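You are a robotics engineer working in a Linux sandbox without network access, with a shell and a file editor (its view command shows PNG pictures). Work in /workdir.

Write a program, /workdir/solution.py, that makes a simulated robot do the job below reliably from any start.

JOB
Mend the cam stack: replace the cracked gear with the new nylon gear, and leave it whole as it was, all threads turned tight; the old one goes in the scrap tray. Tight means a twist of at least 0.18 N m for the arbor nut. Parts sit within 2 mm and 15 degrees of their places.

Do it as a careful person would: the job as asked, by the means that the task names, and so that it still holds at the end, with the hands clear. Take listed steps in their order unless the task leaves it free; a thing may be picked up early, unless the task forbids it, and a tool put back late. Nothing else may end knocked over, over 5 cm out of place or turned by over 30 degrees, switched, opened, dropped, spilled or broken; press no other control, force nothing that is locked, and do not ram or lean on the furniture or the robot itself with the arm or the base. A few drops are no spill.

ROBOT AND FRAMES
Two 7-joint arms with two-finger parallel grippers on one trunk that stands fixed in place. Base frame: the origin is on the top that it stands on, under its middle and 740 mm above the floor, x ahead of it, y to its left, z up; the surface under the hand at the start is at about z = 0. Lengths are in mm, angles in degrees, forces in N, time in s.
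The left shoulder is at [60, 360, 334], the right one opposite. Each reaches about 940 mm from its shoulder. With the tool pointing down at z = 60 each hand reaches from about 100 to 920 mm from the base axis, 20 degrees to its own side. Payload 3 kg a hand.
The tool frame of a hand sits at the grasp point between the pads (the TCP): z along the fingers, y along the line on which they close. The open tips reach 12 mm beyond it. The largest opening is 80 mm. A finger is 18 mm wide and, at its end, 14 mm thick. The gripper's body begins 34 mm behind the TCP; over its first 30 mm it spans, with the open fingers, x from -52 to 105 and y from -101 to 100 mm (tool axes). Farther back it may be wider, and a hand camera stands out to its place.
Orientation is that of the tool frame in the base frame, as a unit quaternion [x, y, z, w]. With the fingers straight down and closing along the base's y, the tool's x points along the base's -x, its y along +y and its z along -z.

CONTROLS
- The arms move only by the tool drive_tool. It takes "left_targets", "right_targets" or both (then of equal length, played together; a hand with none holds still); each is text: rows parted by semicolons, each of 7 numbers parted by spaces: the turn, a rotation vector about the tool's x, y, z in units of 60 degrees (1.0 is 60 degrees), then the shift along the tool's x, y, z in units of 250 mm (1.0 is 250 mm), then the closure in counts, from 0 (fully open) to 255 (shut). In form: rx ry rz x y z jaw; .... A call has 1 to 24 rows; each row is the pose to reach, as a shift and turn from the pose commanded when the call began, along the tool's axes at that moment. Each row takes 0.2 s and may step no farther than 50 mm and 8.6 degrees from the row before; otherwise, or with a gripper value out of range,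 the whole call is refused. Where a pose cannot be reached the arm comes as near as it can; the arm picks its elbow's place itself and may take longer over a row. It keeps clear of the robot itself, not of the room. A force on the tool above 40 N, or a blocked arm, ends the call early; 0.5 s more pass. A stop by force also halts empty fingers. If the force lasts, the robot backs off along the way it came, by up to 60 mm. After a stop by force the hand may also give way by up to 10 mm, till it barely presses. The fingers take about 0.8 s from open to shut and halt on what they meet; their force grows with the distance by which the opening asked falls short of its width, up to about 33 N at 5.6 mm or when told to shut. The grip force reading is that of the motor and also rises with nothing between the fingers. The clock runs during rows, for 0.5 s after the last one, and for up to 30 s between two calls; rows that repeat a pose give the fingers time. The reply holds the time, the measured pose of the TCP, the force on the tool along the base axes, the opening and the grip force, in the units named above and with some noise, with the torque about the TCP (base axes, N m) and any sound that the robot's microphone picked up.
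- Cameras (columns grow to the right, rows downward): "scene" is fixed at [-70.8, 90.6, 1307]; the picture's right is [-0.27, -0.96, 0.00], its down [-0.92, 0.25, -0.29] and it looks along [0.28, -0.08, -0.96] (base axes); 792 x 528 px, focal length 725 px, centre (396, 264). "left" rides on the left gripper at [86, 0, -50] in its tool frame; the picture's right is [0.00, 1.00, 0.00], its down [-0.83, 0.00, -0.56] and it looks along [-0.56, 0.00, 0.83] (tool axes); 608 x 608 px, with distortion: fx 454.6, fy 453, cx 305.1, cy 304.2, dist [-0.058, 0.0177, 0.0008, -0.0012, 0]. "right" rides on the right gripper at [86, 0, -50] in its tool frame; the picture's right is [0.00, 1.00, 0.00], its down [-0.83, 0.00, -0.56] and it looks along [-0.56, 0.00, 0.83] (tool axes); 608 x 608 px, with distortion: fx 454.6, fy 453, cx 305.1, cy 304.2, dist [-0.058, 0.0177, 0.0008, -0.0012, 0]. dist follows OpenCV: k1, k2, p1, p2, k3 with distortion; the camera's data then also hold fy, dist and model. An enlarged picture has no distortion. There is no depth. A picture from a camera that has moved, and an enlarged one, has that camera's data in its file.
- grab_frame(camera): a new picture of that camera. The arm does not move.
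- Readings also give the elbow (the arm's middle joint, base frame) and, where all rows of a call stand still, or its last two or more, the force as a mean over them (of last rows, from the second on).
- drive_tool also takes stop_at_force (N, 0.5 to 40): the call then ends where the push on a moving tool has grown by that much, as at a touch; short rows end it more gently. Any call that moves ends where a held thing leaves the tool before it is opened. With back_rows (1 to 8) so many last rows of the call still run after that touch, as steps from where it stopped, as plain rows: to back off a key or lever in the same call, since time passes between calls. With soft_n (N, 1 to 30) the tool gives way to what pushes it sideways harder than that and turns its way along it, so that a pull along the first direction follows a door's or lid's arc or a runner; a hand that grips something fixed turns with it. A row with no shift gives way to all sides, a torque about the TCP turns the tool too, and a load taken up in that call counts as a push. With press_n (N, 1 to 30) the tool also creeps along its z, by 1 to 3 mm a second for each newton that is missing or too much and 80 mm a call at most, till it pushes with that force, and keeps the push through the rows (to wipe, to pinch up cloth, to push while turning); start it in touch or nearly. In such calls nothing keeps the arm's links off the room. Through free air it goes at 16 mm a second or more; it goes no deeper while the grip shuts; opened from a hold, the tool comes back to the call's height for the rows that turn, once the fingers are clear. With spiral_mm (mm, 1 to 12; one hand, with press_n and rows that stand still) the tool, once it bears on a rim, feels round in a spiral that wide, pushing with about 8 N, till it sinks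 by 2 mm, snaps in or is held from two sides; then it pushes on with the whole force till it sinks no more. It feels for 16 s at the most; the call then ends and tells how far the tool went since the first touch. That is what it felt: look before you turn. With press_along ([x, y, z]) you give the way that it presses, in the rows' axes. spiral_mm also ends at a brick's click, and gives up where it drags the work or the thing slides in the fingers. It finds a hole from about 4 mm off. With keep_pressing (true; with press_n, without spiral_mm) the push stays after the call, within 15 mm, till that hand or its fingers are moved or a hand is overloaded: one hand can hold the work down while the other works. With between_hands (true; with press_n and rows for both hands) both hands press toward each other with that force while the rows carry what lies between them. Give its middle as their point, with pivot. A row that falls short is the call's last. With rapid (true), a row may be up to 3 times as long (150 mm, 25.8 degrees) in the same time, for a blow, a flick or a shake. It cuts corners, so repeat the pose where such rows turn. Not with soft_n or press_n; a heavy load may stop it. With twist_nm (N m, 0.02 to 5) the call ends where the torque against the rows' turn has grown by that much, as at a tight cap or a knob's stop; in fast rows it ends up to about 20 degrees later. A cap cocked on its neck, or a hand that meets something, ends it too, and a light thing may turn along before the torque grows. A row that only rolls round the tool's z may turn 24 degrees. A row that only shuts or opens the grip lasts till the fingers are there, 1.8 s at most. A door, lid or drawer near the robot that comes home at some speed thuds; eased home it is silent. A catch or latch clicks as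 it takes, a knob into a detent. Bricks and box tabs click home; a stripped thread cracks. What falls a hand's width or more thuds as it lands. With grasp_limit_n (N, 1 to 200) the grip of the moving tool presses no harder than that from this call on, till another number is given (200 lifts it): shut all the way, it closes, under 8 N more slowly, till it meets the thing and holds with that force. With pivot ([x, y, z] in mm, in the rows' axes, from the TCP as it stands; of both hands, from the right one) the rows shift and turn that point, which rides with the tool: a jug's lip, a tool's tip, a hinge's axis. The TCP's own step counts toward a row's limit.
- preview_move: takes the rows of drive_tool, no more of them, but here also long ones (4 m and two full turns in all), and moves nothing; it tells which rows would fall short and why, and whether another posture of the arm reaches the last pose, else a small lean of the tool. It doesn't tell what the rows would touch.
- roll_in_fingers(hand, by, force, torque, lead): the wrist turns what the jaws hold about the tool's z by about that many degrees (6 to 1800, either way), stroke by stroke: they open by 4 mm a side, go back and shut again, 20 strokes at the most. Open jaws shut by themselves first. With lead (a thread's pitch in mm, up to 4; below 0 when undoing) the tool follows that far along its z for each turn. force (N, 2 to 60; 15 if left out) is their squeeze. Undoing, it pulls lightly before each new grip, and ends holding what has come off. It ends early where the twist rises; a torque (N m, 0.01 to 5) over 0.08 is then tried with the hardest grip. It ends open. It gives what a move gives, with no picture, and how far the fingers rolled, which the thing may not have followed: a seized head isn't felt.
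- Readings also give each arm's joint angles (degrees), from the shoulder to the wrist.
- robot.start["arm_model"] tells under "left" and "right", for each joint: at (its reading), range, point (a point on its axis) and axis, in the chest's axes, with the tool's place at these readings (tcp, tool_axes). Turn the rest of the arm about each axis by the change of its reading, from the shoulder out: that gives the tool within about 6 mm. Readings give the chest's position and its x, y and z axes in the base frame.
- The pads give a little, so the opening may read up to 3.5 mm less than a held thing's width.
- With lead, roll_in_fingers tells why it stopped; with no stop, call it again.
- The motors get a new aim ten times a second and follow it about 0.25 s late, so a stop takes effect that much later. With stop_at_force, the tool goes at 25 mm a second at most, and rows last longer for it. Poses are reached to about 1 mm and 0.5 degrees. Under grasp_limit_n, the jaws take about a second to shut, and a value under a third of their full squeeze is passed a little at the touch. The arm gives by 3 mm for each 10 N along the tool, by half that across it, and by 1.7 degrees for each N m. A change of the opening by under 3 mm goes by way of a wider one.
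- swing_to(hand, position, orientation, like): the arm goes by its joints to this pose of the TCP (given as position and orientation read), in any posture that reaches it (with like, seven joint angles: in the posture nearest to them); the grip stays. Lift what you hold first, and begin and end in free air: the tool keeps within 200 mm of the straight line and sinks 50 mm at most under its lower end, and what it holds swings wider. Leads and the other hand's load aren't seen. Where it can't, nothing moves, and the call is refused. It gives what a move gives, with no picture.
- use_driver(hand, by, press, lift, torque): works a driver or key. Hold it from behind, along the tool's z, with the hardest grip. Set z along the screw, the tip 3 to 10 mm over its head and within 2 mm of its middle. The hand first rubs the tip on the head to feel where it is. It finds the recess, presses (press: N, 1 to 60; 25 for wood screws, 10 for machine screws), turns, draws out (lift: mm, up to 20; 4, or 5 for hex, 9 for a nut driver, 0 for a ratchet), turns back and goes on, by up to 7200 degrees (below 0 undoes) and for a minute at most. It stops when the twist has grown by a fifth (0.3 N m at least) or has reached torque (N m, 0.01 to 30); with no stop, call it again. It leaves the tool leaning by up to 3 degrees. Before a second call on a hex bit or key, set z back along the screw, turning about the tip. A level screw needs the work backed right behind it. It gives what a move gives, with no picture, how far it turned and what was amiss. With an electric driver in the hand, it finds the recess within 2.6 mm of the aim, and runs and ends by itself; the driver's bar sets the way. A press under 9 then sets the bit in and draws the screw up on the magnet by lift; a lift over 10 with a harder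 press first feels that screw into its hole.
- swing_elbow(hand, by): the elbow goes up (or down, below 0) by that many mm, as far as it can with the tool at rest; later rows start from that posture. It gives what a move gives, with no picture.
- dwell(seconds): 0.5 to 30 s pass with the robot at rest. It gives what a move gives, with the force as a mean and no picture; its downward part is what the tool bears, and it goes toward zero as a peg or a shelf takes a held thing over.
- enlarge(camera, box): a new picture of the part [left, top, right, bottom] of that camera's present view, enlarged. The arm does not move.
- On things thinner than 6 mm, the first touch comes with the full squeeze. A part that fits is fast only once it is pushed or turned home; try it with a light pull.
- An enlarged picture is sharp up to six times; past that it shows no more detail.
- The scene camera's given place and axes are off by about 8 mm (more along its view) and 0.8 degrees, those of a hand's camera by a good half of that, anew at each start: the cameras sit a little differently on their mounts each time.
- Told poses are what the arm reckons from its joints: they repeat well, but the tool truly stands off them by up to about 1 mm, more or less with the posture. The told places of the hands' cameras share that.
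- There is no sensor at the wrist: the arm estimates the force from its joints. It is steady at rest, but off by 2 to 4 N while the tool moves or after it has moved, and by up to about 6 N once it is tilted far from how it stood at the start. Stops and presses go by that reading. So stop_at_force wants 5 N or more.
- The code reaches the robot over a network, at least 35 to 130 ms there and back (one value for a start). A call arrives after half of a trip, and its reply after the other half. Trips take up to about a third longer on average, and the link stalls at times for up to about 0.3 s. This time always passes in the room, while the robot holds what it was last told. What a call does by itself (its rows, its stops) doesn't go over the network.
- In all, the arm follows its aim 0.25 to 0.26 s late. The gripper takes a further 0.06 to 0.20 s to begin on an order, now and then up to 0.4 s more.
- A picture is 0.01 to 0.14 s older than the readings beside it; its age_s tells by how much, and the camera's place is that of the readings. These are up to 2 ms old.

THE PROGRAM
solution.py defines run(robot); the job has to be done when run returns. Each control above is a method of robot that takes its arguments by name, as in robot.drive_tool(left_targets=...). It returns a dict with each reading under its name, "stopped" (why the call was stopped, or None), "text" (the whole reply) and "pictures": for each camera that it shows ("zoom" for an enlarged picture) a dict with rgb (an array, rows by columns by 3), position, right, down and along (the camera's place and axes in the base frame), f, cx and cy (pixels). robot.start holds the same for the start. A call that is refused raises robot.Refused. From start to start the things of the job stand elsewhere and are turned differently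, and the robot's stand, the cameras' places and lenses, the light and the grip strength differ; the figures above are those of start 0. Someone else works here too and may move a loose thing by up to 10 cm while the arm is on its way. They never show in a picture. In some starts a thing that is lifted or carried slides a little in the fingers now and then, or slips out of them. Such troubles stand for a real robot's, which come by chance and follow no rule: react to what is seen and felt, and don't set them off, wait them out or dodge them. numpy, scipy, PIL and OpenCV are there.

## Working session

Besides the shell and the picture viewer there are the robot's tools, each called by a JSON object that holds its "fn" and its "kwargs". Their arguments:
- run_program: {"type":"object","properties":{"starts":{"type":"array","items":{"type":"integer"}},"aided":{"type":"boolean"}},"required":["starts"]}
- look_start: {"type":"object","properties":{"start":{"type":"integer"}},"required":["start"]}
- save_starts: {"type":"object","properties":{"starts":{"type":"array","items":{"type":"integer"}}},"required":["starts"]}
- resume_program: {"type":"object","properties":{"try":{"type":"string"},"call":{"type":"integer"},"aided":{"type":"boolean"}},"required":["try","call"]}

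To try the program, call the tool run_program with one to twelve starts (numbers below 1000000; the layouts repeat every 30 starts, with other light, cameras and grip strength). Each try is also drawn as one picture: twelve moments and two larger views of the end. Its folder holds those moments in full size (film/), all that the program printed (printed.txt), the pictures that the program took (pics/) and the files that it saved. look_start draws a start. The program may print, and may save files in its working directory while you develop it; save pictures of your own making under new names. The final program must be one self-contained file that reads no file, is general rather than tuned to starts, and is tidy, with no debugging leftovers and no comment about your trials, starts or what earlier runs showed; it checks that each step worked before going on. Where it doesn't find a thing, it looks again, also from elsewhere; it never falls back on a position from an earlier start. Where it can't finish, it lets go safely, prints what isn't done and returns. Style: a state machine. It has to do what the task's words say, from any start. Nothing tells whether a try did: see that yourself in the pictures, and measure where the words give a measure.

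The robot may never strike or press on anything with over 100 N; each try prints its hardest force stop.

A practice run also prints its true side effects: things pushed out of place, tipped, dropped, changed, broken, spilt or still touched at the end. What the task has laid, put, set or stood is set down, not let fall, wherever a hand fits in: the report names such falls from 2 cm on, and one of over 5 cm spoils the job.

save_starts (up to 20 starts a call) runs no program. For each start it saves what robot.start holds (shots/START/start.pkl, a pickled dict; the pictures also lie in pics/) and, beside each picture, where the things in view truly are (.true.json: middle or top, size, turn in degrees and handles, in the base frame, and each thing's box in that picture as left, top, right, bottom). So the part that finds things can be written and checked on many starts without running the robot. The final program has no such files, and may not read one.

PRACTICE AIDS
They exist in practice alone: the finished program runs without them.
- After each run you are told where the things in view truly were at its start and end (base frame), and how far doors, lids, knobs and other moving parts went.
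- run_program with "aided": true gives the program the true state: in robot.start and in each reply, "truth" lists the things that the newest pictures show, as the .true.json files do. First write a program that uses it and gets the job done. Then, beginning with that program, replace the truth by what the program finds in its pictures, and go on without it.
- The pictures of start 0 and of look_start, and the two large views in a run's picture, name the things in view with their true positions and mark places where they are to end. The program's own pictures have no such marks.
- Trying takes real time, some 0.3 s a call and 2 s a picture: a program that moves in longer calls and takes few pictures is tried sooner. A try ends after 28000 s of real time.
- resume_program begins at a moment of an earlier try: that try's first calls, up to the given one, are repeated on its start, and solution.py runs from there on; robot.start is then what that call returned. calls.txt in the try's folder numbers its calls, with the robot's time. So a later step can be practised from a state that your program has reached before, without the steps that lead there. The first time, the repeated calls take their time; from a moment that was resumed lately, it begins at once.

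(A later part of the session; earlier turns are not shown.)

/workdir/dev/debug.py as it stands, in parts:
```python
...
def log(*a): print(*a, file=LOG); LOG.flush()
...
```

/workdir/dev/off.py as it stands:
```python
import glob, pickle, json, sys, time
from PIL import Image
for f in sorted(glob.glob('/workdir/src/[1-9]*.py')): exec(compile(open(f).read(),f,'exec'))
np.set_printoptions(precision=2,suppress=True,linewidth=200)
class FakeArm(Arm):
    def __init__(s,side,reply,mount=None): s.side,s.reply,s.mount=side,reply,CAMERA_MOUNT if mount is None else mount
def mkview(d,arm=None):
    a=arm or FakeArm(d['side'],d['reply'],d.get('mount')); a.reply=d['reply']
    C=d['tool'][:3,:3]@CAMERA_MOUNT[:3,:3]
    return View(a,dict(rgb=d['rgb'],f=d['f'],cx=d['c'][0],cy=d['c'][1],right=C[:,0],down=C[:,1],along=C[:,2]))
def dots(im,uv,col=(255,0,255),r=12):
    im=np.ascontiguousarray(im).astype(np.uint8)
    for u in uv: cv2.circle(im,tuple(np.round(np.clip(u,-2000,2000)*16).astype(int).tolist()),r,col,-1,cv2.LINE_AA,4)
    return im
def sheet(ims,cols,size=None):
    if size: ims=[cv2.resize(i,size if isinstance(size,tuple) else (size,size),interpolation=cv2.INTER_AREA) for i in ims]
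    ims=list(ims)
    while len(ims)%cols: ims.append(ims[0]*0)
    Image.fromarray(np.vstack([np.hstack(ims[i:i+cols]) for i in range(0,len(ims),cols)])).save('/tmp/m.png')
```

{"fn": "run_program", "kwargs": {"starts": [0,1,2,3,4,6,7,8,9,10,11,12], "aided": true}}

```text
start 0: the program ran to its end; ended at 822 s after 360 calls; force stops 0; side effects: none; picture: runs/015_start0/film.png
truly, at the start (base frame, mm): nylon gear middle [370.0, 26.0, 20.0], turned 106.0 degrees; pattern cam middle [270.0, 20.0, 56.0], turned -90.0 degrees; pattern cam middle [270.0, 20.0, 67.0], turned -90.0 degrees; pattern cam middle [270.0, 20.0, 78.0], turned -90.0 degrees; pattern cam middle [270.0, 20.0, 89.0], turned -90.0 degrees; arbor nut middle [270.0, 20.0, 102.0], turned -90.0 degrees; cracked gear middle [270.0, 20.0, 42.0], turned -90.0 degrees; cams scrap top [345.0, -155.0, 15.0], turned -90.0 degrees; cam stack leaflet middle [565.0, 20.0, 133.0], turned -90.0 degrees; cam stack job board middle [295.0, 20.0, 6.0], turned -90.0 degrees; scrap tray middle [345.0, -155.0, 20.0], turned -90.0 degrees; cam arbor holder middle [270.0, 20.0, 59.0], turned -90.0 degrees
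truly, at the end (base frame, mm): nylon gear middle [270.0, 20.0, 42.0], turned -90.0 degrees; pattern cam middle [270.0, 20.0, 56.0], turned -91.0 degrees; pattern cam middle [269.0, 20.0, 67.0], turned -99.0 degrees; pattern cam middle [270.0, 19.0, 78.0], turned -99.0 degrees; pattern cam middle [270.0, 19.0, 89.0], turned -99.0 degrees; arbor nut middle [270.0, 20.0, 102.0], turned -120.0 degrees; cracked gear middle [345.0, -155.0, 24.0], turned -90.0 degrees; cams scrap top [345.0, -155.0, 15.0], turned -90.0 degrees
Done: the stack stands on the nylon gear, its nut is tight, and the cracked gear is in the tray.
cpu 33

start 1: the program ran to its end; ended at 597 s after 309 calls; force stops 0; side effects: none; picture: runs/015_start1/film.png
truly, at the start (base frame, mm): nylon gear middle [273.0, -148.0, 20.0], turned -54.0 degrees; pattern cam middle [320.0, 70.0, 56.0], turned -90.0 degrees; pattern cam middle [320.0, 70.0, 67.0], turned -90.0 degrees; pattern cam middle [320.0, 70.0, 78.0], turned -90.0 degrees; pattern cam middle [320.0, 70.0, 89.0], turned -90.0 degrees; arbor nut middle [320.0, 70.0, 102.0], turned -90.0 degrees; cracked gear middle [320.0, 70.0, 42.0], turned -90.0 degrees; cams scrap top [395.0, -105.0, 15.0], turned -90.0 degrees; cam stack leaflet middle [619.0, 5.0, 133.0], turned -90.0 degrees; cam arbor holder middle [320.0, 70.0, 59.0], turned -90.0 degrees; scrap tray middle [395.0, -105.0, 20.0], turned -90.0 degrees; cam stack job board middle [345.0, 70.0, 6.0], turned -90.0 degrees
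truly, at the end (base frame, mm): nylon gear middle [320.0, 70.0, 42.0], turned -90.0 degrees; pattern cam middle [320.0, 70.0, 57.0], turned -90.0 degrees; pattern cam middle [320.0, 69.0, 68.0], turned -90.0 degrees; pattern cam middle [319.0, 70.0, 79.0], turned -90.0 degrees; pattern cam middle [320.0, 70.0, 90.0], turned -90.0 degrees; arbor nut middle [416.0, 253.0, 19.0], turned -76.0 degrees; cracked gear middle [395.0, -105.0, 24.0], turned -90.0 degrees; cams scrap top [395.0, -105.0, 15.0], turned -90.0 degrees; scrap tray middle [395.0, -105.0, 20.0], turned -90.0 degrees; cam stack leaflet middle [619.0, 5.0, 133.0], turned -90.0 degrees; cam arbor holder middle [320.0, 70.0, 59.0], turned -90.0 degrees; cam stack job board middle [345.0, 70.0, 6.0], turned -90.0 degrees
Setback: the arbor nut is not where it was
Cannot go on: no hand gets at the arbor nut
Not done
cpu 26

start 2: the program ran to its end; ended at 485 s after 228 calls; force stops 0; side effects: pressed on wallx+ with the arm or base; picture: runs/015_start2/film.png
truly, at the start (base frame, mm): nylon gear middle [202.0, -228.0, 20.0], turned 45.0 degrees; pattern cam middle [320.0, -30.0, 56.0], turned -90.0 degrees; pattern cam middle [320.0, -30.0, 67.0], turned -90.0 degrees; pattern cam middle [320.0, -30.0, 78.0], turned -90.0 degrees; pattern cam middle [320.0, -30.0, 89.0], turned -90.0 degrees; arbor nut middle [320.0, -30.0, 102.0], turned -90.0 degrees; cracked gear middle [320.0, -30.0, 42.0], turned -90.0 degrees; cams scrap top [395.0, -205.0, 15.0], turned -90.0 degrees; cam stack leaflet middle [615.0, -30.0, 133.0], turned -90.0 degrees; cam stack job board middle [345.0, -30.0, 6.0], turned -90.0 degrees; cam arbor holder middle [320.0, -30.0, 59.0], turned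 -90.0 degrees; scrap tray middle [395.0, -205.0, 20.0], turned -90.0 degrees
truly, at the end (base frame, mm): nylon gear middle [268.0, 100.0, 20.0], turned -80.0 degrees; pattern cam middle [328.0, 191.0, 17.0], turned -80.0 degrees; pattern cam middle [389.0, 251.0, 17.0], turned -110.0 degrees; pattern cam middle [344.0, 100.0, 17.0], turned -140.0 degrees; pattern cam middle [448.0, 221.0, 17.0], turned -140.0 degrees; arbor nut middle [405.0, 153.0, 19.0], turned -74.0 degrees; cracked gear middle [396.0, -205.0, 24.0], turned -90.0 degrees; cams scrap top [395.0, -205.0, 15.0], turned -90.0 degrees
Setback: the arbor nut is not where it was
Setback: the left arm stopped on its way: stopped in row 9 (left hand): the arm was blocked (forearm on something outside); the commanded pose is now the measured one
Setback: the left arm stopped on its way: stopped in row 4 (left hand): the arm was blocked (forearm on something outside); the commanded pose is now the measured one
Setback: the left arm stopped on its way: stopped in row 3 (left hand): the arm was blocked (forearm on something outside); the commanded pose is now the measured one
Setback: the left arm stopped on its way: stopped in row 3 (left hand): the arm was blocked (forearm on something outside); the commanded pose is now the measured one
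Setback: the left arm stopped on its way: stopped in row 4 (left hand): the arm was blocked (forearm on something outside); the commanded pose is now the measured one
Setback: the left arm stopped on its way: stopped in row 4 (left hand): the arm was blocked (forearm on something outside); the commanded pose is now the measured one
Setback: the left arm stopped on its way: stopped in row 5 (left hand): the arm was blocked (forearm on something outside); the commanded pose is now the measured one
Setback: the left arm stopped on its way: stopped in row 5 (left hand): the arm was blocked (forearm on something outside); the commanded pose is now the measured one
Setback: the left arm stopped on its way: stopped in row 5 (left hand): the arm was blocked (forearm on something outside); the commanded pose is now the measured one
Setback: the left arm stopped on its way: stopped in row 6 (left hand): the arm was blocked (forearm on something outside); the commanded pose is now the measured one
Setback: the left arm stopped on its way: stopped in row 6 (left hand): the arm was blocked (forearm on something outside); the commanded pose is now the measured one
Not done
cpu 20

start 3: the program ran to its end; ended at 228 s after 38 calls; force stops 0; side effects: cams nut is still touched; picture: runs/015_start3/film.png
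truly, at the start (base frame, mm): nylon gear middle [171.0, -96.0, 20.0], turned 120.0 degrees; pattern cam middle [270.0, 20.0, 56.0], turned -90.0 degrees; pattern cam middle [270.0, 20.0, 67.0], turned -90.0 degrees; pattern cam middle [270.0, 20.0, 78.0], turned -90.0 degrees; pattern cam middle [270.0, 20.0, 89.0], turned -90.0 degrees; arbor nut middle [270.0, 20.0, 102.0], turned -90.0 degrees; cracked gear middle [270.0, 20.0, 42.0], turned -90.0 degrees; cams scrap top [345.0, -155.0, 15.0], turned -90.0 degrees; cam stack leaflet middle [565.0, 20.0, 133.0], turned -90.0 degrees; scrap tray middle [345.0, -155.0, 20.0], turned -90.0 degrees; cam stack job board middle [295.0, 20.0, 6.0], turned -90.0 degrees; cam arbor holder middle [270.0, 20.0, 59.0], turned -90.0 degrees
truly, at the end (base frame, mm): nylon gear middle [171.0, -96.0, 20.0], turned 121.0 degrees; pattern cam middle [269.0, 20.0, 57.0], turned -89.0 degrees; pattern cam middle [269.0, 20.0, 68.0], turned -89.0 degrees; pattern cam middle [269.0, 20.0, 79.0], turned -89.0 degrees; pattern cam middle [269.0, 20.0, 90.0], turned -89.0 degrees; arbor nut middle [269.0, 20.0, 132.0], turned 90.0 degrees; cracked gear middle [269.0, 20.0, 42.0], turned -89.0 degrees; cams scrap top [345.0, -155.0, 15.0], turned -90.0 degrees; cam arbor holder middle [269.0, 20.0, 59.0], turned -90.0 degrees; cam stack job board middle [295.0, 20.0, 6.0], turned -90.0 degrees; scrap tray middle [345.0, -155.0, 20.0], turned -90.0 degrees; cam stack leaflet middle [565.0, 20.0, 133.0], turned -90.0 degrees
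Cannot go on: there is no free spot for the arbor nut
Not done
cpu 24

start 4: the program ran to its end; ended at 862 s after 377 calls; force stops 0; side effects: none; picture: runs/015_start4/film.png
truly, at the start (base frame, mm): nylon gear middle [170.0, -106.0, 20.0], turned -145.0 degrees; pattern cam middle [270.0, 120.0, 67.0], turned -90.0 degrees; pattern cam middle [270.0, 120.0, 89.0], turned -90.0 degrees; arbor nut middle [270.0, 120.0, 102.0], turned -90.0 degrees; cracked gear middle [270.0, 120.0, 42.0], turned -90.0 degrees; cams scrap top [345.0, -55.0, 15.0], turned -90.0 degrees; cam stack leaflet middle [565.0, 120.0, 133.0], turned -90.0 degrees; scrap tray middle [345.0, -55.0, 20.0], turned -90.0 degrees; cam stack job board middle [295.0, 120.0, 6.0], turned -90.0 degrees; cam arbor holder middle [270.0, 120.0, 59.0], turned -90.0 degrees
truly, at the end (base frame, mm): nylon gear middle [270.0, 119.0, 42.0], turned -90.0 degrees; pattern cam middle [269.0, 120.0, 56.0], turned -90.0 degrees; pattern cam middle [269.0, 120.0, 67.0], turned -91.0 degrees; pattern cam middle [269.0, 120.0, 78.0], turned -91.0 degrees; pattern cam middle [270.0, 120.0, 89.0], turned -91.0 degrees; arbor nut middle [270.0, 120.0, 102.0], turned -48.0 degrees; cracked gear middle [345.0, -55.0, 24.0], turned -90.0 degrees; cams scrap top [345.0, -55.0, 15.0], turned -90.0 degrees
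Done: the stack stands on the nylon gear, its nut is tight, and the cracked gear is in the tray.
cpu 32

start 6: the program ran to its end; ended at 842 s after 369 calls; force stops 0; side effects: none; picture: runs/015_start6/film.png
truly, at the start (base frame, mm): nylon gear middle [274.0, -202.0, 20.0], turned -139.0 degrees; pattern cam middle [320.0, 20.0, 56.0], turned -90.0 degrees; pattern cam middle [320.0, 20.0, 67.0], turned -90.0 degrees; pattern cam middle [320.0, 20.0, 78.0], turned -90.0 degrees; pattern cam middle [320.0, 20.0, 89.0], turned -90.0 degrees; arbor nut middle [320.0, 20.0, 102.0], turned -90.0 degrees; cracked gear middle [320.0, 20.0, 42.0], turned -90.0 degrees; cams scrap top [395.0, -155.0, 15.0], turned -90.0 degrees; cam stack leaflet middle [614.0, 29.0, 133.0], turned -90.0 degrees; scrap tray middle [395.0, -155.0, 20.0], turned -90.0 degrees; cam arbor holder middle [320.0, 20.0, 59.0], turned -90.0 degrees; cam stack job board middle [345.0, 20.0, 6.0], turned -90.0 degrees
truly, at the end (base frame, mm): nylon gear middle [319.0, 20.0, 42.0], turned -90.0 degrees; pattern cam middle [319.0, 20.0, 56.0], turned -96.0 degrees; pattern cam middle [320.0, 19.0, 67.0], turned -97.0 degrees; pattern cam middle [320.0, 19.0, 78.0], turned -97.0 degrees; pattern cam middle [319.0, 19.0, 89.0], turned -96.0 degrees; arbor nut middle [319.0, 20.0, 102.0], turned -144.0 degrees; cracked gear middle [395.0, -155.0, 24.0], turned -89.0 degrees; cams scrap top [395.0, -155.0, 15.0], turned -90.0 degrees
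Done: the stack stands on the nylon gear, its nut is tight, and the cracked gear is in the tray.
cpu 28

start 7: the program ran to its end; ended at 723 s after 379 calls; force stops 0; side effects: none; picture: runs/015_start7/film.png
truly, at the start (base frame, mm): pattern cam middle [320.0, 70.0, 56.0], turned -90.0 degrees; pattern cam middle [320.0, 70.0, 67.0], turned -90.0 degrees; pattern cam middle [320.0, 70.0, 78.0], turned -90.0 degrees; pattern cam middle [320.0, 70.0, 89.0], turned -90.0 degrees; arbor nut middle [320.0, 70.0, 102.0], turned -90.0 degrees; cracked gear middle [320.0, 70.0, 42.0], turned -90.0 degrees; cams scrap top [356.0, -105.0, 15.0], turned -56.0 degrees; cam stack leaflet middle [617.0, 63.0, 133.0], turned -90.0 degrees; cam arbor holder middle [320.0, 70.0, 59.0], turned -90.0 degrees; cam stack job board middle [345.0, 70.0, 6.0], turned -90.0 degrees
truly, at the end (base frame, mm): nylon gear middle [318.0, 70.0, 42.0], turned -89.0 degrees; pattern cam middle [318.0, 70.0, 57.0], turned -89.0 degrees; pattern cam middle [318.0, 70.0, 68.0], turned -89.0 degrees; pattern cam middle [318.0, 70.0, 79.0], turned -89.0 degrees; pattern cam middle [318.0, 70.0, 90.0], turned -89.0 degrees; arbor nut middle [362.0, 223.0, 19.0], turned -84.0 degrees; cracked gear middle [353.0, -104.0, 24.0], turned -75.0 degrees; cam arbor holder middle [318.0, 70.0, 59.0], turned -89.0 degrees; cam stack job board middle [345.0, 70.0, 6.0], turned -90.0 degrees; scrap tray middle [356.0, -105.0, 20.0], turned -56.0 degrees; cam stack leaflet middle [617.0, 63.0, 133.0], turned -90.0 degrees
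Setback: the arbor nut is not where it was
Setback: the red cam slipped out of the fingers
Setback: the red cam slipped out of the fingers
Setback: the right arm stopped on its way: stopped in row 1 (right hand): the arm was blocked (arm near the robot's body); the commanded pose is now the measured one
Cannot go on: no hand gets at the arbor nut
Not done
cpu 39

start 8: the program ran to its end; ended at 491 s after 220 calls; force stops 0; side effects: cams gear is still touched; picture: runs/015_start8/film.png
truly, at the start (base frame, mm): nylon gear middle [149.0, -39.0, 20.0], turned 48.0 degrees; pattern cam middle [270.0, 120.0, 56.0], turned -90.0 degrees; pattern cam middle [270.0, 120.0, 67.0], turned -90.0 degrees; pattern cam middle [270.0, 120.0, 78.0], turned -90.0 degrees; pattern cam middle [270.0, 120.0, 89.0], turned -90.0 degrees; arbor nut middle [270.0, 120.0, 102.0], turned -90.0 degrees; cracked gear middle [270.0, 120.0, 42.0], turned -90.0 degrees; cams scrap top [277.0, -74.0, 15.0], turned -33.0 degrees; cam stack leaflet middle [570.0, 140.0, 133.0], turned -89.0 degrees; cam arbor holder middle [270.0, 120.0, 59.0], turned -90.0 degrees; cam stack job board middle [295.0, 120.0, 6.0], turned -90.0 degrees
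truly, at the end (base frame, mm): nylon gear middle [153.0, -40.0, 614.0], turned 48.0 degrees; pattern cam middle [388.0, -153.0, 17.0], turned -30.0 degrees; pattern cam middle [327.0, 311.0, 17.0], turned -55.0 degrees; pattern cam middle [388.0, 401.0, 17.0], turned -80.0 degrees; pattern cam middle [403.0, 311.0, 17.0], turned -110.0 degrees; arbor nut middle [373.0, 235.0, 19.0], turned -76.0 degrees; cracked gear middle [274.0, -74.0, 24.0], turned -90.0 degrees; cams scrap top [277.0, -74.0, 15.0], turned -33.0 degrees
Setback: it found no way there; nothing moved
Setback: it found no way there; nothing moved
Setback: it found no way there; nothing moved
Setback: it found no way there; nothing moved
Setback: it found no way there; nothing moved
Setback: it found no way there; nothing moved
Setback: it found no way there; nothing moved
Setback: it found no way there; nothing moved
Setback: it found no way there; nothing moved
Setback: it found no way there; nothing moved
Setback: it found no way there; nothing moved
Setback: it found no way there; nothing moved
Not done
cpu 42

start 9: the program ran to its end; ended at 514 s after 230 calls; force stops 0; side effects: cams gear is still touched; picture: runs/015_start9/film.png
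truly, at the start (base frame, mm): nylon gear middle [146.0, -244.0, 20.0], turned 84.0 degrees; pattern cam middle [270.0, -30.0, 56.0], turned -90.0 degrees; pattern cam middle [270.0, -30.0, 67.0], turned -90.0 degrees; pattern cam middle [270.0, -30.0, 78.0], turned -90.0 degrees; pattern cam middle [270.0, -30.0, 89.0], turned -90.0 degrees; arbor nut middle [270.0, -30.0, 102.0], turned -90.0 degrees; cracked gear middle [270.0, -30.0, 42.0], turned -90.0 degrees; cams scrap top [299.0, -208.0, 15.0], turned -125.0 degrees; cam stack leaflet middle [565.0, -30.0, 133.0], turned -90.0 degrees; cam stack job board middle [295.0, -30.0, 6.0], turned -90.0 degrees; cam arbor holder middle [270.0, -30.0, 59.0], turned -90.0 degrees; scrap tray middle [299.0, -208.0, 20.0], turned -125.0 degrees
truly, at the end (base frame, mm): nylon gear middle [247.0, 130.0, 99.0], turned -110.0 degrees; pattern cam middle [324.0, 176.0, 17.0], turned -110.0 degrees; pattern cam middle [309.0, 86.0, 17.0], turned -140.0 degrees; pattern cam middle [398.0, 221.0, 17.0], turned -136.0 degrees; pattern cam middle [399.0, 147.0, 17.0], turned -110.0 degrees; arbor nut middle [369.0, 71.0, 19.0], turned -75.0 degrees; cracked gear middle [299.0, -205.0, 24.0], turned -150.0 degrees; cams scrap top [299.0, -208.0, 15.0], turned -125.0 degrees; cam arbor holder middle [270.0, -30.0, 59.0], turned -90.0 degrees; cam stack job board middle [295.0, -30.0, 6.0], turned -90.0 degrees; cam stack leaflet middle [565.0, -30.0, 133.0], turned -90.0 degrees; scrap tray middle [299.0, -208.0, 20.0], turned -125.0 degrees
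Setback: the right arm cannot rise
Setback: the right arm cannot rise
Setback: the right arm cannot rise
Setback: the right arm cannot rise
Setback: the right arm cannot rise
Setback: the right arm cannot rise
Setback: the right arm cannot rise
Setback: the right arm cannot rise
Setback: the right arm cannot rise
Setback: the right arm cannot rise
Setback: the right arm cannot rise
Setback: the right arm cannot rise
Not done
cpu 20

start 10: the program ran to its end; ended at 870 s after 371 calls; force stops 0; side effects: none; picture: runs/015_start10/film.png
truly, at the start (base frame, mm): nylon gear middle [291.0, -69.0, 20.0], turned -132.0 degrees; pattern cam middle [320.0, 120.0, 56.0], turned -90.0 degrees; pattern cam middle [320.0, 120.0, 67.0], turned -90.0 degrees; pattern cam middle [320.0, 120.0, 78.0], turned -90.0 degrees; pattern cam middle [320.0, 120.0, 89.0], turned -90.0 degrees; arbor nut middle [320.0, 120.0, 102.0], turned -90.0 degrees; cracked gear middle [320.0, 120.0, 42.0], turned -90.0 degrees; cams scrap top [395.0, -55.0, 15.0], turned -90.0 degrees; scrap tray middle [395.0, -55.0, 20.0], turned -90.0 degrees; cam stack leaflet middle [611.0, 141.0, 133.0], turned -90.0 degrees
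truly, at the end (base frame, mm): nylon gear middle [320.0, 119.0, 42.0], turned -91.0 degrees; pattern cam middle [319.0, 119.0, 56.0], turned -91.0 degrees; pattern cam middle [319.0, 119.0, 67.0], turned -91.0 degrees; pattern cam middle [319.0, 119.0, 78.0], turned -92.0 degrees; pattern cam middle [319.0, 119.0, 89.0], turned -92.0 degrees; arbor nut middle [319.0, 119.0, 102.0], turned -63.0 degrees; cracked gear middle [395.0, -55.0, 24.0], turned -90.0 degrees; cams scrap top [395.0, -55.0, 15.0], turned -90.0 degrees
Setback: the arbor nut is not where it was
Done: the stack stands on the nylon gear, its nut is tight, and the cracked gear is in the tray.
cpu 28

start 11: the program ran to its end; ended at 666 s after 344 calls; force stops 0; side effects: none; picture: runs/015_start11/film.png
truly, at the start (base frame, mm): nylon gear middle [237.0, -121.0, 20.0], turned 45.0 degrees; pattern cam middle [320.0, 70.0, 56.0], turned -90.0 degrees; pattern cam middle [320.0, 70.0, 67.0], turned -90.0 degrees; pattern cam middle [320.0, 70.0, 78.0], turned -90.0 degrees; pattern cam middle [320.0, 70.0, 89.0], turned -90.0 degrees; arbor nut middle [320.0, 70.0, 102.0], turned -90.0 degrees; cracked gear middle [320.0, 70.0, 42.0], turned -90.0 degrees; cams scrap top [352.0, -109.0, 15.0], turned -71.0 degrees; cam stack leaflet middle [615.0, 74.0, 133.0], turned -88.0 degrees; scrap tray middle [352.0, -109.0, 20.0], turned -71.0 degrees
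truly, at the end (base frame, mm): nylon gear middle [320.0, 70.0, 42.0], turned -90.0 degrees; pattern cam middle [320.0, 70.0, 57.0], turned -90.0 degrees; pattern cam middle [320.0, 70.0, 68.0], turned -90.0 degrees; pattern cam middle [320.0, 70.0, 79.0], turned -90.0 degrees; pattern cam middle [319.0, 70.0, 90.0], turned -90.0 degrees; arbor nut middle [376.0, 218.0, 19.0], turned -78.0 degrees; cracked gear middle [350.0, -107.0, 24.0], turned -90.0 degrees; cams scrap top [352.0, -109.0, 15.0], turned -71.0 degrees; cam arbor holder middle [320.0, 70.0, 59.0], turned -90.0 degrees; cam stack job board middle [345.0, 70.0, 6.0], turned -90.0 degrees; scrap tray middle [352.0, -109.0, 20.0], turned -71.0 degrees; cam stack leaflet middle [615.0, 74.0, 133.0], turned -88.0 degrees
Setback: the arbor nut is not where it was
Setback: something is in the way of the red cam
Setback: the nylon gear is not where it was
Cannot go on: no hand gets at the arbor nut
Not done
cpu 29

start 12: the program ran to its end; ended at 622 s after 320 calls; force stops 0; side effects: none; picture: runs/015_start12/film.png
truly, at the start (base frame, mm): nylon gear middle [151.0, -103.0, 20.0], turned 91.0 degrees; pattern cam middle [270.0, 70.0, 56.0], turned -90.0 degrees; pattern cam middle [270.0, 70.0, 67.0], turned -90.0 degrees; pattern cam middle [270.0, 70.0, 78.0], turned -90.0 degrees; pattern cam middle [270.0, 70.0, 89.0], turned -90.0 degrees; arbor nut middle [270.0, 70.0, 102.0], turned -90.0 degrees; cracked gear middle [270.0, 70.0, 42.0], turned -90.0 degrees; cams scrap top [345.0, -105.0, 15.0], turned -90.0 degrees; cam stack leaflet middle [565.0, 78.0, 133.0], turned -91.0 degrees; cam stack job board middle [295.0, 70.0, 6.0], turned -90.0 degrees
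truly, at the end (base frame, mm): nylon gear middle [269.0, 70.0, 42.0], turned -90.0 degrees; pattern cam middle [269.0, 70.0, 57.0], turned -90.0 degrees; pattern cam middle [269.0, 70.0, 68.0], turned -90.0 degrees; pattern cam middle [269.0, 70.0, 79.0], turned -90.0 degrees; pattern cam middle [269.0, 70.0, 90.0], turned -90.0 degrees; arbor nut middle [417.0, 201.0, 19.0], turned -53.0 degrees; cracked gear middle [344.0, -105.0, 24.0], turned -82.0 degrees; cams scrap top [345.0, -105.0, 15.0], turned -90.0 degrees; scrap tray middle [345.0, -105.0, 20.0], turned -90.0 degrees; cam stack leaflet middle [565.0, 78.0, 133.0], turned -91.0 degrees; cam arbor holder middle [269.0, 70.0, 59.0], turned -90.0 degrees; cam stack job board middle [295.0, 70.0, 6.0], turned -90.0 degrees
Setback: the arbor nut is not where it was
Cannot go on: no hand gets at the arbor nut
Not done
cpu 27
```

```bash
cd /workdir; cat > dev/lg.sh <<'E'
#!/bin/bash
# usage: lg.sh run_start pattern before after [maxhits]
grep -v "^$" runs/${1/_/_start}/log.txt | sed -E "s/; another posture of the arm reaches the last pose/ +AP/; s/hand would fall short//; s/the force on the tool changed by as much as was asked.*/TOUCH/; s/; the commanded pose is now the measured one//; s/ Tz [-0-9.]+//; s/\{'stop': ([0-9]+)\}/S\1/; s/,//g; s/^ +/ /" | awk '{k=substr($0,1,14)} k==p && $1=="preview"{c++; next} {if(c)print " ...+"c" previews"; c=0; p=k; print}' | grep -m ${5:-1} -B$3 -A$4 -E "$2" | cut -c1-210
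E
chmod +x dev/lg.sh; for s in 0 4 6 10; do echo S$s; grep -E "TRUTH|roll_|on_arbor arbor nut" runs/015_start$s/log.txt | sed -E "s/F \[.*\] Tz/Tz/; s/'forc.*1.25//; s/,//g; s/'//g" | cut -c1-230; awk '/== tighten/{c++} c' runs/015_start$s/log.txt | grep -oE "Tz [-0-9.]+ w [0-9]" | awk '{printf "%s%s ", $2, ($4==2?"*":"")} END{print ""}'; done
```

```text
S0
  v10 on_arbor arbor nut 0.87 rise 2.34 (0.3 0.1 86.3 y-2.5 t0.0)
    roll_ r t95.9 {by: -810 } [270.4 20.5 113.3] h24.8 s0.9 Tz -0.05 w 42.0 q [21 8 38 149 -13 26 -134]  [fingers rolled: -810.0 strokes: 6]
    roll_ r t158.3 {by: -810 } [270.0 20.8 116.3] h115.3 s0.5 Tz -0.02 w 41.7 q [-13 20 68 148 -39 30 -207]  [fingers rolled: -810.0 strokes: 6]
    roll_ r t217.9 {by: -810 } [270.3 19.4 123.8] h116.0 s0.5 Tz -0.2 w 26.7 q [-21 26 76 147 -47 36 -202] it has come off its thread and is still held [fingers rolled: -720.0 strokes: 5]
  v63 on_arbor arbor nut 0.85 rise 8.16 (0.1 0.1 92.2 y-5.0 t0.0)
    roll_ r t660.4 {by: 810  torq: 0.24} [270.3 20.6 114.2] h-155.6 s0.7 Tz 0.01 w 42.0 q [41 7 19 150 -4 24 39]  [fingers rolled: 810.0 strokes: 6]
    roll_ r t721.5 {by: 810  torq: 0.24} [270.1 20.6 110.4] h-65.7 s1.1 Tz -0.01 w 42.0 q [26 8 33 149 -12 25 -44]  [fingers rolled: 810.0 strokes: 6]
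    roll_ r t770.8 {by: 810  torq: 0.24} [270.0 19.8 108.4] h-29.0 s0.3 Tz -0.03 w 42.1 q [19 10 40 150 -15 24 -80] the twist at the wrist rose to the torque asked for [fingers rolled: 539.0 strokes: 6]
  TRUTH [(arbor nut -100.0 [95.0 110.0]) (cam arbor holder -89.0 [11.0 107.0])]
    roll_ r t784.8 {by: 90  torq: 0.36} [269.6 20.1 108.0] h-47.5 s0.4 Tz -0.01 w 42.1 q [21 9 37 150 -13 23 -62] the twist at the wrist rose to the torque asked for [fingers rolled: 2.0 strokes: 2]
  TRUTH [(arbor nut -104.0 [95.0 110.0]) (cam arbor holder -89.0 [11.0 107.0])]
  TRUTH [(arbor nut -106.0 [95.0 110.0]) (cam arbor holder -89.0 [11.0 107.0])]
  TRUTH [(arbor nut -120.0 [95.0 110.0]) (cam arbor holder -89.0 [11.0 107.0])]
  v64 on_arbor arbor nut 0.89 rise 3.09 (0.4 0.2 87.1 y-5.0 t0.0)
-0.01 -0.08 -0.06* 0.35* 0.12* 0.2* 0.08* -0.04* 0.12* 0.29* 0.1* -0.01 0.02 -0.05* 0.23* 0.24* 0.11* 0.29* 0.24* 0.29* 0.25* 0.33* 0.04 0.01 -0.03 0.17 -0.11 
S4
  v10 on_arbor arbor nut 0.86 rise 0.03 (0.2 0.0 84.0 y-2.5 t0.0)
    roll_ r t95.4 {by: -810 } [269.8 120.2 110.7] h25.4 s0.5 Tz -0.08 w 42.1 q [23 24 41 131 -28 34 -120]  [fingers rolled: -810.0 strokes: 6]
    roll_ r t157.9 {by: -810 } [269.8 120.0 113.9] h116.0 s0.4 Tz -0.05 w 42.1 q [3 37 62 129 -51 43 -195]  [fingers rolled: -810.0 strokes: 6]
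    roll_ r t216.6 {by: -810 } [269.0 119.8 120.2] h116.4 s0.3 Tz 0.14 w 26.9 q [1 38 65 129 -52 46 -195] it has come off its thread and is still held [fingers rolled: -720.0 strokes: 5]
  v63 on_arbor arbor nut 0.87 rise 7.74 (0.1 0.0 91.7 y5.0 t0.0)
    roll_ r t700.3 {by: 810  torq: 0.24} [269.4 119.8 113.1] h-155.9 s0.9 Tz 0.09 w 42.6 q [50 18 16 133 -9 29 48]  [fingers rolled: 810.0 strokes: 6]
    roll_ r t760.9 {by: 810  torq: 0.24} [269.9 119.7 110.5] h-66.2 s0.8 Tz 0.18 w 42.6 q [32 22 33 131 -22 33 -32]  [fingers rolled: 810.0 strokes: 6]
    roll_ r t810.1 {by: 810  torq: 0.24} [269.6 120.1 107.7] h-96.7 s0.4 Tz 0.05 w 43.0 q [62 18 4 132 -2 30 -15] the twist at the wrist rose to the torque asked for [fingers rolled: 544.0 strokes: 6]
  TRUTH [(arbor nut -39.0 [95.0 110.0]) (cam arbor holder -90.0 [11.0 107.0])]
    roll_ r t822.9 {by: 90  torq: 0.36} [269.6 119.9 107.5] h-105.1 s0.2 Tz 0.17 w 42.1 q [63 18 3 133 -2 29 -7] the twist at the wrist rose to the torque asked for [fingers rolled: 1.0 strokes: 2]
  TRUTH [(arbor nut -45.0 [95.0 110.0]) (cam arbor holder -90.0 [11.0 107.0])]
  TRUTH [(arbor nut -47.0 [95.0 110.0]) (cam arbor holder -90.0 [11.0 107.0])]
  TRUTH [(arbor nut -48.0 [95.0 110.0]) (cam arbor holder -90.0 [11.0 107.0])]
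  v64 on_arbor arbor nut 0.86 rise 0.10 (0.1 0.0 84.1 y5.0 t0.0)
0.17 0.2 0.25* 0.36* 0.38* 0.35* 0.01* 0.27* 0.72* 0.3* 0.37* 0.23 0.25 0.24* 0.24* 0.07* 0.3* 0.63* 0.34* 0.39* 0.31* 0.31* 0.09 0.11 0.06 -0.09 0.3 0.14 0.14 
S6
  v10 on_arbor arbor nut 0.88 rise 2.72 (0.3 0.3 86.7 y-0.0 t0.0)
    roll_ r t104.5 {by: -810 } [319.6 20.1 113.3] h24.5 s0.4 Tz -0.08 w 41.9 q [6 15 47 144 -23 28 -133]  [fingers rolled: -810.0 strokes: 7]
    roll_ r t179.0 {by: -810 } [319.7 19.8 115.6] h-65.0 s0.4 Tz -0.06 w 41.9 q [17 12 36 145 -15 27 -48]  [fingers rolled: -810.0 strokes: 6]
    roll_ r t231.2 {by: -810 } [318.9 19.7 122.9] h105.3 s0.1 Tz -0.02 w 26.9 q [-19 27 70 142 -46 37 -198] it has come off its thread and is still held [fingers rolled: -710.0 strokes: 5]
  v70 on_arbor arbor nut 0.88 rise 8.26 (0.0 0.2 92.3 y-5.0 t0.0)
    roll_ r t669.1 {by: 810  torq: 0.24} [319.1 19.7 112.8] h-155.2 s0.6 Tz -0.04 w 42.2 q [38 10 16 145 -5 26 34]  [fingers rolled: 810.0 strokes: 6]
    roll_ r t730.9 {by: 810  torq: 0.24} [319.6 19.8 109.5] h-66.2 s0.7 Tz 0.09 w 42.2 q [21 12 32 145 -15 25 -47]  [fingers rolled: 810.0 strokes: 6]
    roll_ r t781.4 {by: 810  torq: 0.24} [319.4 19.8 107.2] h-42.3 s0.4 Tz -0.03 w 42.2 q [16 13 37 145 -18 25 -69] the twist at the wrist rose to the torque asked for [fingers rolled: 563.0 strokes: 6]
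  TRUTH [(arbor nut -121.0 [95.0 110.0]) (cam arbor holder -90.0 [11.0 107.0])]
    roll_ r t802.1 {by: 90  torq: 0.36} [319.4 20.0 107.2] h-91.6 s0.0 Tz 0.03 w 42.2 q [24 12 29 145 -14 25 -23]  [fingers rolled: 90.0 strokes: 2]
  TRUTH [(arbor nut -143.0 [95.0 110.0]) (cam arbor holder -90.0 [11.0 107.0])]
  TRUTH [(arbor nut -143.0 [95.0 110.0]) (cam arbor holder -90.0 [11.0 107.0])]
  TRUTH [(arbor nut -144.0 [95.0 110.0]) (cam arbor holder -90.0 [11.0 107.0])]
  v71 on_arbor arbor nut 0.89 rise 2.64 (0.3 0.4 86.6 y-0.0 t0.0)
0.03 0.03 -0.02* 0.19* 0.13* -0.01* 0.13* 0.23* 0.26* 0.29* 0.07* -0.01 -0.01 0.02* 0.14* 0.24* 0.41* 0.31* 0.31* 0.04* -0.01* 0.11* -0.12 -0.13 -0.12 0.13 0.33 -0.05 
S10
  v10 on_arbor arbor nut 0.88 rise 0.21 (0.1 0.3 84.2 y5.0 t0.0)
    roll_ r t98.2 {by: -810 } [320.8 120.2 111.3] h25.3 s0.7 Tz -0.28 w 42.1 q [22 26 39 126 -29 36 -124]  [fingers rolled: -810.0 strokes: 6]
    roll_ r t161.2 {by: -810 } [320.7 119.8 113.2] h106.0 s0.6 Tz -0.03 w 42.1 q [3 38 58 125 -49 44 -192]  [fingers rolled: -800.0 strokes: 5]
    roll_ r t221.8 {by: -810 } [320.6 119.6 119.9] h106.1 s0.7 Tz -0.01 w 27.0 q [1 38 61 125 -50 46 -191] it has come off its thread and is still held [fingers rolled: -720.0 strokes: 5]
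  v13 on_arbor arbor nut 0.13 rise 0.31 (2.7 0.4 84.3 y5.0 t0.0)
  v70 on_arbor arbor nut 0.79 rise 8.52 (0.2 0.3 92.5 y5.0 t0.0)
    roll_ r t700.4 {by: 810  torq: 0.24} [319.6 119.4 113.9] h-154.8 s0.6 Tz -0.08 w 42.1 q [68 20 -6 128 3 32 34]  [fingers rolled: 810.0 strokes: 6]
    roll_ r t755.8 {by: 810  torq: 0.24} [320.2 119.8 111.4] h114.7 s0.5 Tz -0.06 w 42.1 q [81 21 -19 128 12 32 119]  [fingers rolled: 810.0 strokes: 6]
    roll_ r t814.9 {by: 810  torq: 0.24} [320.1 119.5 109.5] h-86.8 s0.8 Tz 0.02 w 42.1 q [61 20 0 128 -1 32 -31] the twist at the wrist rose to the torque asked for [fingers rolled: 554.0 strokes: 6]
  TRUTH [(arbor nut -53.0 [95.0 110.0]) (cam arbor holder -90.0 [11.0 107.0])]
    roll_ r t825.6 {by: 90  torq: 0.36} [320.4 119.5 110.2] h-176.7 s0.2 Tz 0.01 w 42.1 q [62 20 0 128 0 31 58]  [fingers rolled: 90.0 strokes: 2]
  TRUTH [(arbor nut -54.0 [95.0 110.0]) (cam arbor holder -91.0 [11.0 107.0])]
  TRUTH [(arbor nut -61.0 [95.0 110.0]) (cam arbor holder -91.0 [11.0 107.0])]
  TRUTH [(arbor nut -63.0 [95.0 110.0]) (cam arbor holder -91.0 [11.0 107.0])]
  v71 on_arbor arbor nut 0.88 rise 0.24 (0.1 0.3 84.2 y5.0 t0.0)
0.01 0.08 -0.01 0.06* 0.22* 0.38* 0.45* 0.59* 0.32* 0.21* 0.08* 0.33* 0.05 0.04 0.05* 0.36* 0.49* 0.24* 0.15* 0.1* 0.07* 0.37* 0.31* -0.08 -0.09 -0.03 -0.04 -0.08 -0.07 -0.05 
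```

```bash
cd /workdir && dev/lg.sh 015_1 '!!' 12 8; echo; dev/lg.sh 015_1 'Stuck' 3 0; for s in 0 1 2 4 6 7 8 9 10 11 12; do echo S$s $(grep "fit_part arbor nut" runs/015_start$s/log.txt | sed 's/fit_part arbor nut//'); done
```

```text
 drive r t571.8 S7 [319.1 69.1 100.6] h-0.2 s39.8 F [-0.2 -0.1 1.6] w 45.8 q [24 22 42 137 -90 48 -40]  
 drive r t573.2  [318.9 69.3 99.4] h-0.2 s39.8 F [0.0 -0.7 1.7] w 53.8 q [24 22 41 137 -91 48 -40]  
 drive r t574.8  [319.0 69.0 152.2] h-0.3 s39.8 F [0.2 -0.1 -0.2] w 53.8 q [21 12 45 140 -80 44 -48]  
 drive r t576.7  [319.0 69.4 158.1] h-0.3 s40.0 F [1.0 -0.1 -0.3] w 79.8 q [21 12 45 140 -79 45 -50]  
 v58 fit_level arbor holder 0.86 (319.6 69.3 11.1 y-0.1 t0.0) 0.0s
 v58 on_arbor black cam 0.90 rise -0.22 (0.0 0.1 72.8 y-0.2 t0.1)
== fetch None t 576.7
 drive r t580.6  [419.0 248.5 85.4] h-0.3 s40.0 F [-0.2 0.6 2.0] w 42.9 q [36 50 36 95 -87 58 -60]  
 v59 fit_part arbor nut 0.78 (408.2 252.9 12.5 y-54.8 t32.2) 0.3s
== fetch None t 580.6
 drive r t584.3  [444.9 251.0 73.1] h-0.8 s13.0 F [0.8 0.3 0.9] w 34.7 q [24 60 46 86 -65 55 -85]  
 v60 fit_part arbor nut 0.59 (418.1 252.0 13.3 y-54.4 t3.2) 0.3s
!! fetch Setback the arbor nut is not where it was
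== recover None t 584.3
 drive r t585.9  [444.9 251.1 73.2] h-0.8 s13.1 F [0.8 0.1 0.9] w 42.9 q [24 60 46 86 -65 55 -85]  
 drive r t589.7 S15 [444.6 251.3 152.3] h-0.8 s13.1 F [1.7 0.4 -1.7] w 42.9 q [22 52 50 88 -59 60 -88]  
== search None t 589.7
 drive r t593.0  [318.7 69.4 157.4] h-0.2 s40.0 F [1.5 0.7 0.3] w 79.8 q [12 14 55 140 -81 47 -49]  
 v61 fit_level arbor holder 0.84 (319.5 69.4 11.0 y-0.1 t0.0) 0.0s
 v61 on_arbor arbor nut 0.12 rise 0.93 (3.0 0.2 84.9 y5.0 t0.0)
 drive r t596.2  [370.0 -169.8 340.4] h-20.1 s14.0 F [-0.7 1.4 0.7] w 79.8 q [26 -39 10 156 -6 55 -123]  

 v63 fit_part arbor nut 0.30 (348.2 61.6 17.5 y0.2 t3.4) 0.3s
 v64 fit_part arbor nut 0.55 (337.9 118.6 -5.1 y0.1 t50.8) 0.3s
== fetch None t 596.2
!! fetch Stuck no hand gets at the arbor nut
S0 v11 0.83 (266.7 6.9 130.8 y116.5 t24.2) 0.2s v12 0.99 (370.2 226.2 37.7 y-47.5 t20.9) 0.3s v58 0.99 (369.6 204.9 11.7 y-54.3 t0.2) 0.3s v59 0.79 (369.6 205.3 11.5 y-47.5 t0.3) 0.0s v60 0.83 (368.1 205.4 46.5 y-48.0 t2.8) 0.0s v61 0.83 (269.6 20.0 129.3 y0.0 t0.9) 0.0s
S1 v11 0.77 (318.7 72.5 132.5 y107.1 t23.2) 0.2s v12 0.62 (419.4 248.3 14.1 y-50.3 t1.0) 0.3s v59 0.78 (408.2 252.9 12.5 y-54.8 t32.2) 0.3s v60 0.59 (418.1 252.0 13.3 y-54.4 t3.2) 0.3s v63 0.30 (348.2 61.6 17.5 y0.2 t3.4) 0.3s v64 0.55 (337.9 118.6 -5.1 y0.1 t50.8) 0.3s
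S2 v11 0.83 (323.0 -28.7 134.7 y108.0 t23.8) 0.2s v12 0.48 (405.8 150.5 11.8 y-49.9 t2.6) 0.2s v15 0.28 (358.7 8.7 -12.4 y7.6 t41.6) 0.3s v16 0.35 (339.7 -59.7 -8.0 y-9.4 t44.7) 0.3s v17 0.33 (426.6 -156.9 13.8 y8.1 t33.1) 0.3s v19 0.97 (404.1 152.2 8.8 y-0.0 t0.2) 0.0s
S4 v11 0.97 (265.5 107.0 131.3 y116.8 t24.3) 0.3s v12 1.00 (318.6 296.9 10.8 y35.0 t0.1) 0.3s v59 0.87 (318.8 297.1 10.2 y35.0 t0.3) 0.0s v60 0.84 (317.8 296.5 45.3 y35.0 t3.7) 0.0s v61 0.88 (269.4 119.3 128.6 y-0.3 t0.1) 0.0s
S6 v11 0.97 (314.3 7.7 131.1 y106.4 t24.0) 0.3s v12 0.98 (414.1 213.9 42.5 y-49.1 t21.4) 0.3s v55 0.98 (406.1 200.1 10.8 y-50.7 t0.1) 0.3s v56 0.81 (400.0 199.3 12.1 y-52.7 t25.7) 0.3s v57 0.72 (405.6 200.2 10.6 y-51.5 t0.3) 0.3s v58 0.81 (400.1 199.4 12.1 y-56.1 t25.8) 0.3s v59 0.69 (405.6 200.3 10.4 y-56.3 t0.3) 0.3s v60 0.80 (400.2 198.8 12.0 y-58.8 t26.1) 0.3s v61 0.94 (405.9 200.0 10.8 y-56.9 t0.2) 0.3s v62 0.82 (401.0 197.5 11.9 y-63.5 t25.2) 0.3s v63 0.78 (408.7 201.6 13.0 y-61.5 t2.6) 0.0s v64 0.73 (400.6 196.7 11.9 y-61.8 t27.5) 0.3s v65 0.98 (405.8 200.1 10.9 y-61.1 t0.2) 0.0s v66 0.78 (406.2 200.3 10.7 y-60.5 t0.3) 0.0s v67 0.80 (405.5 199.8 45.9 y-60.4 t3.0) 0.0s v68 0.92 (319.9 19.8 128.4 y0.5 t3.4) 0.0s
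S7 v11 0.83 (311.0 65.5 130.7 y104.4 t28.5) 0.2s v12 0.55 (366.0 218.8 14.2 y-50.0 t1.1) 0.3s v15 0.33 (337.1 40.7 15.7 y3.1 t50.5) 0.3s v16 0.51 (345.1 120.9 -8.5 y-2.8 t49.3) 0.3s v17 0.40 (298.6 -86.7 -1.5 y7.2 t42.6) 0.3s v19 0.37 (347.9 -158.2 14.6 y-9.5 t40.5) 0.3s v20 0.92 (361.9 223.6 7.9 y-0.1 t0.0) 0.0s
S8 v11 0.70 (269.3 119.5 126.4 y116.4 t0.3) 0.3s v12 0.78 (372.3 235.5 10.9 y-50.0 t0.1) 0.0s
S9 v11 0.82 (269.2 -31.2 125.7 y64.7 t0.1) 0.0s v12 0.77 (367.9 71.1 10.3 y-49.9 t0.4) 0.3s
S10 v11 0.75 (316.4 119.9 134.2 y107.6 t23.7) 0.3s v12 0.59 (390.0 277.5 14.0 y-20.4 t1.0) 0.3s v15 0.37 (343.6 88.9 13.3 y-1.0 t46.9) 0.3s v16 0.31 (398.7 -83.9 -12.1 y-0.2 t15.2) 0.3s v17 0.25 (403.7 -35.7 -12.0 y-13.8 t52.8) 0.3s v19 0.34 (346.7 78.8 -6.5 y-7.3 t46.2) 0.3s v20 0.37 (429.5 -101.9 -2.7 y0.3 t47.8) 0.3s v21 0.31 (345.5 153.0 -9.3 y-11.4 t47.6) 0.3s v23 0.98 (385.1 278.5 9.8 y-0.0 t0.6) 0.0s v66 0.84 (384.4 280.4 10.5 y-0.0 t0.3) 0.0s v67 0.83 (384.0 280.9 46.2 y-0.1 t2.2) 0.0s v68 0.86 (320.6 118.7 129.1 y-0.3 t2.4) 0.0s
S11 v11 0.78 (308.8 70.6 134.0 y104.2 t27.9) 0.2s v12 0.60 (378.5 213.8 13.8 y-49.9 t1.1) 0.2s v15 0.35 (333.4 53.4 -3.0 y7.4 t51.9) 0.3s v16 0.53 (338.2 120.1 -5.9 y-0.2 t51.3) 0.3s
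S12 v11 0.77 (269.2 68.8 127.1 y115.1 t0.3) 0.2s v12 0.75 (370.0 186.5 10.8 y-50.0 t0.6) 0.3s v55 0.85 (369.7 186.2 10.2 y-50.0 t0.6) 0.0s v56 0.76 (369.7 187.1 46.1 y-49.5 t5.3) 0.3s v57 0.92 (268.5 68.9 128.6 y-0.1 t2.6) 0.0s v58 0.82 (413.9 202.3 9.7 y-19.8 t9.9) 0.0s v59 0.62 (416.9 199.5 14.1 y-19.8 t5.6) 0.3s v62 0.92 (292.3 138.2 -6.9 y-0.1 t49.7) 0.3s
```

```bash
cd /workdir && python3 dev/show.py 4 380 015_0:11,12 015_1:12,59,60 015_2:12,19 015_6:56,67 015_12:57,58,62
```

```text
(no output)
```

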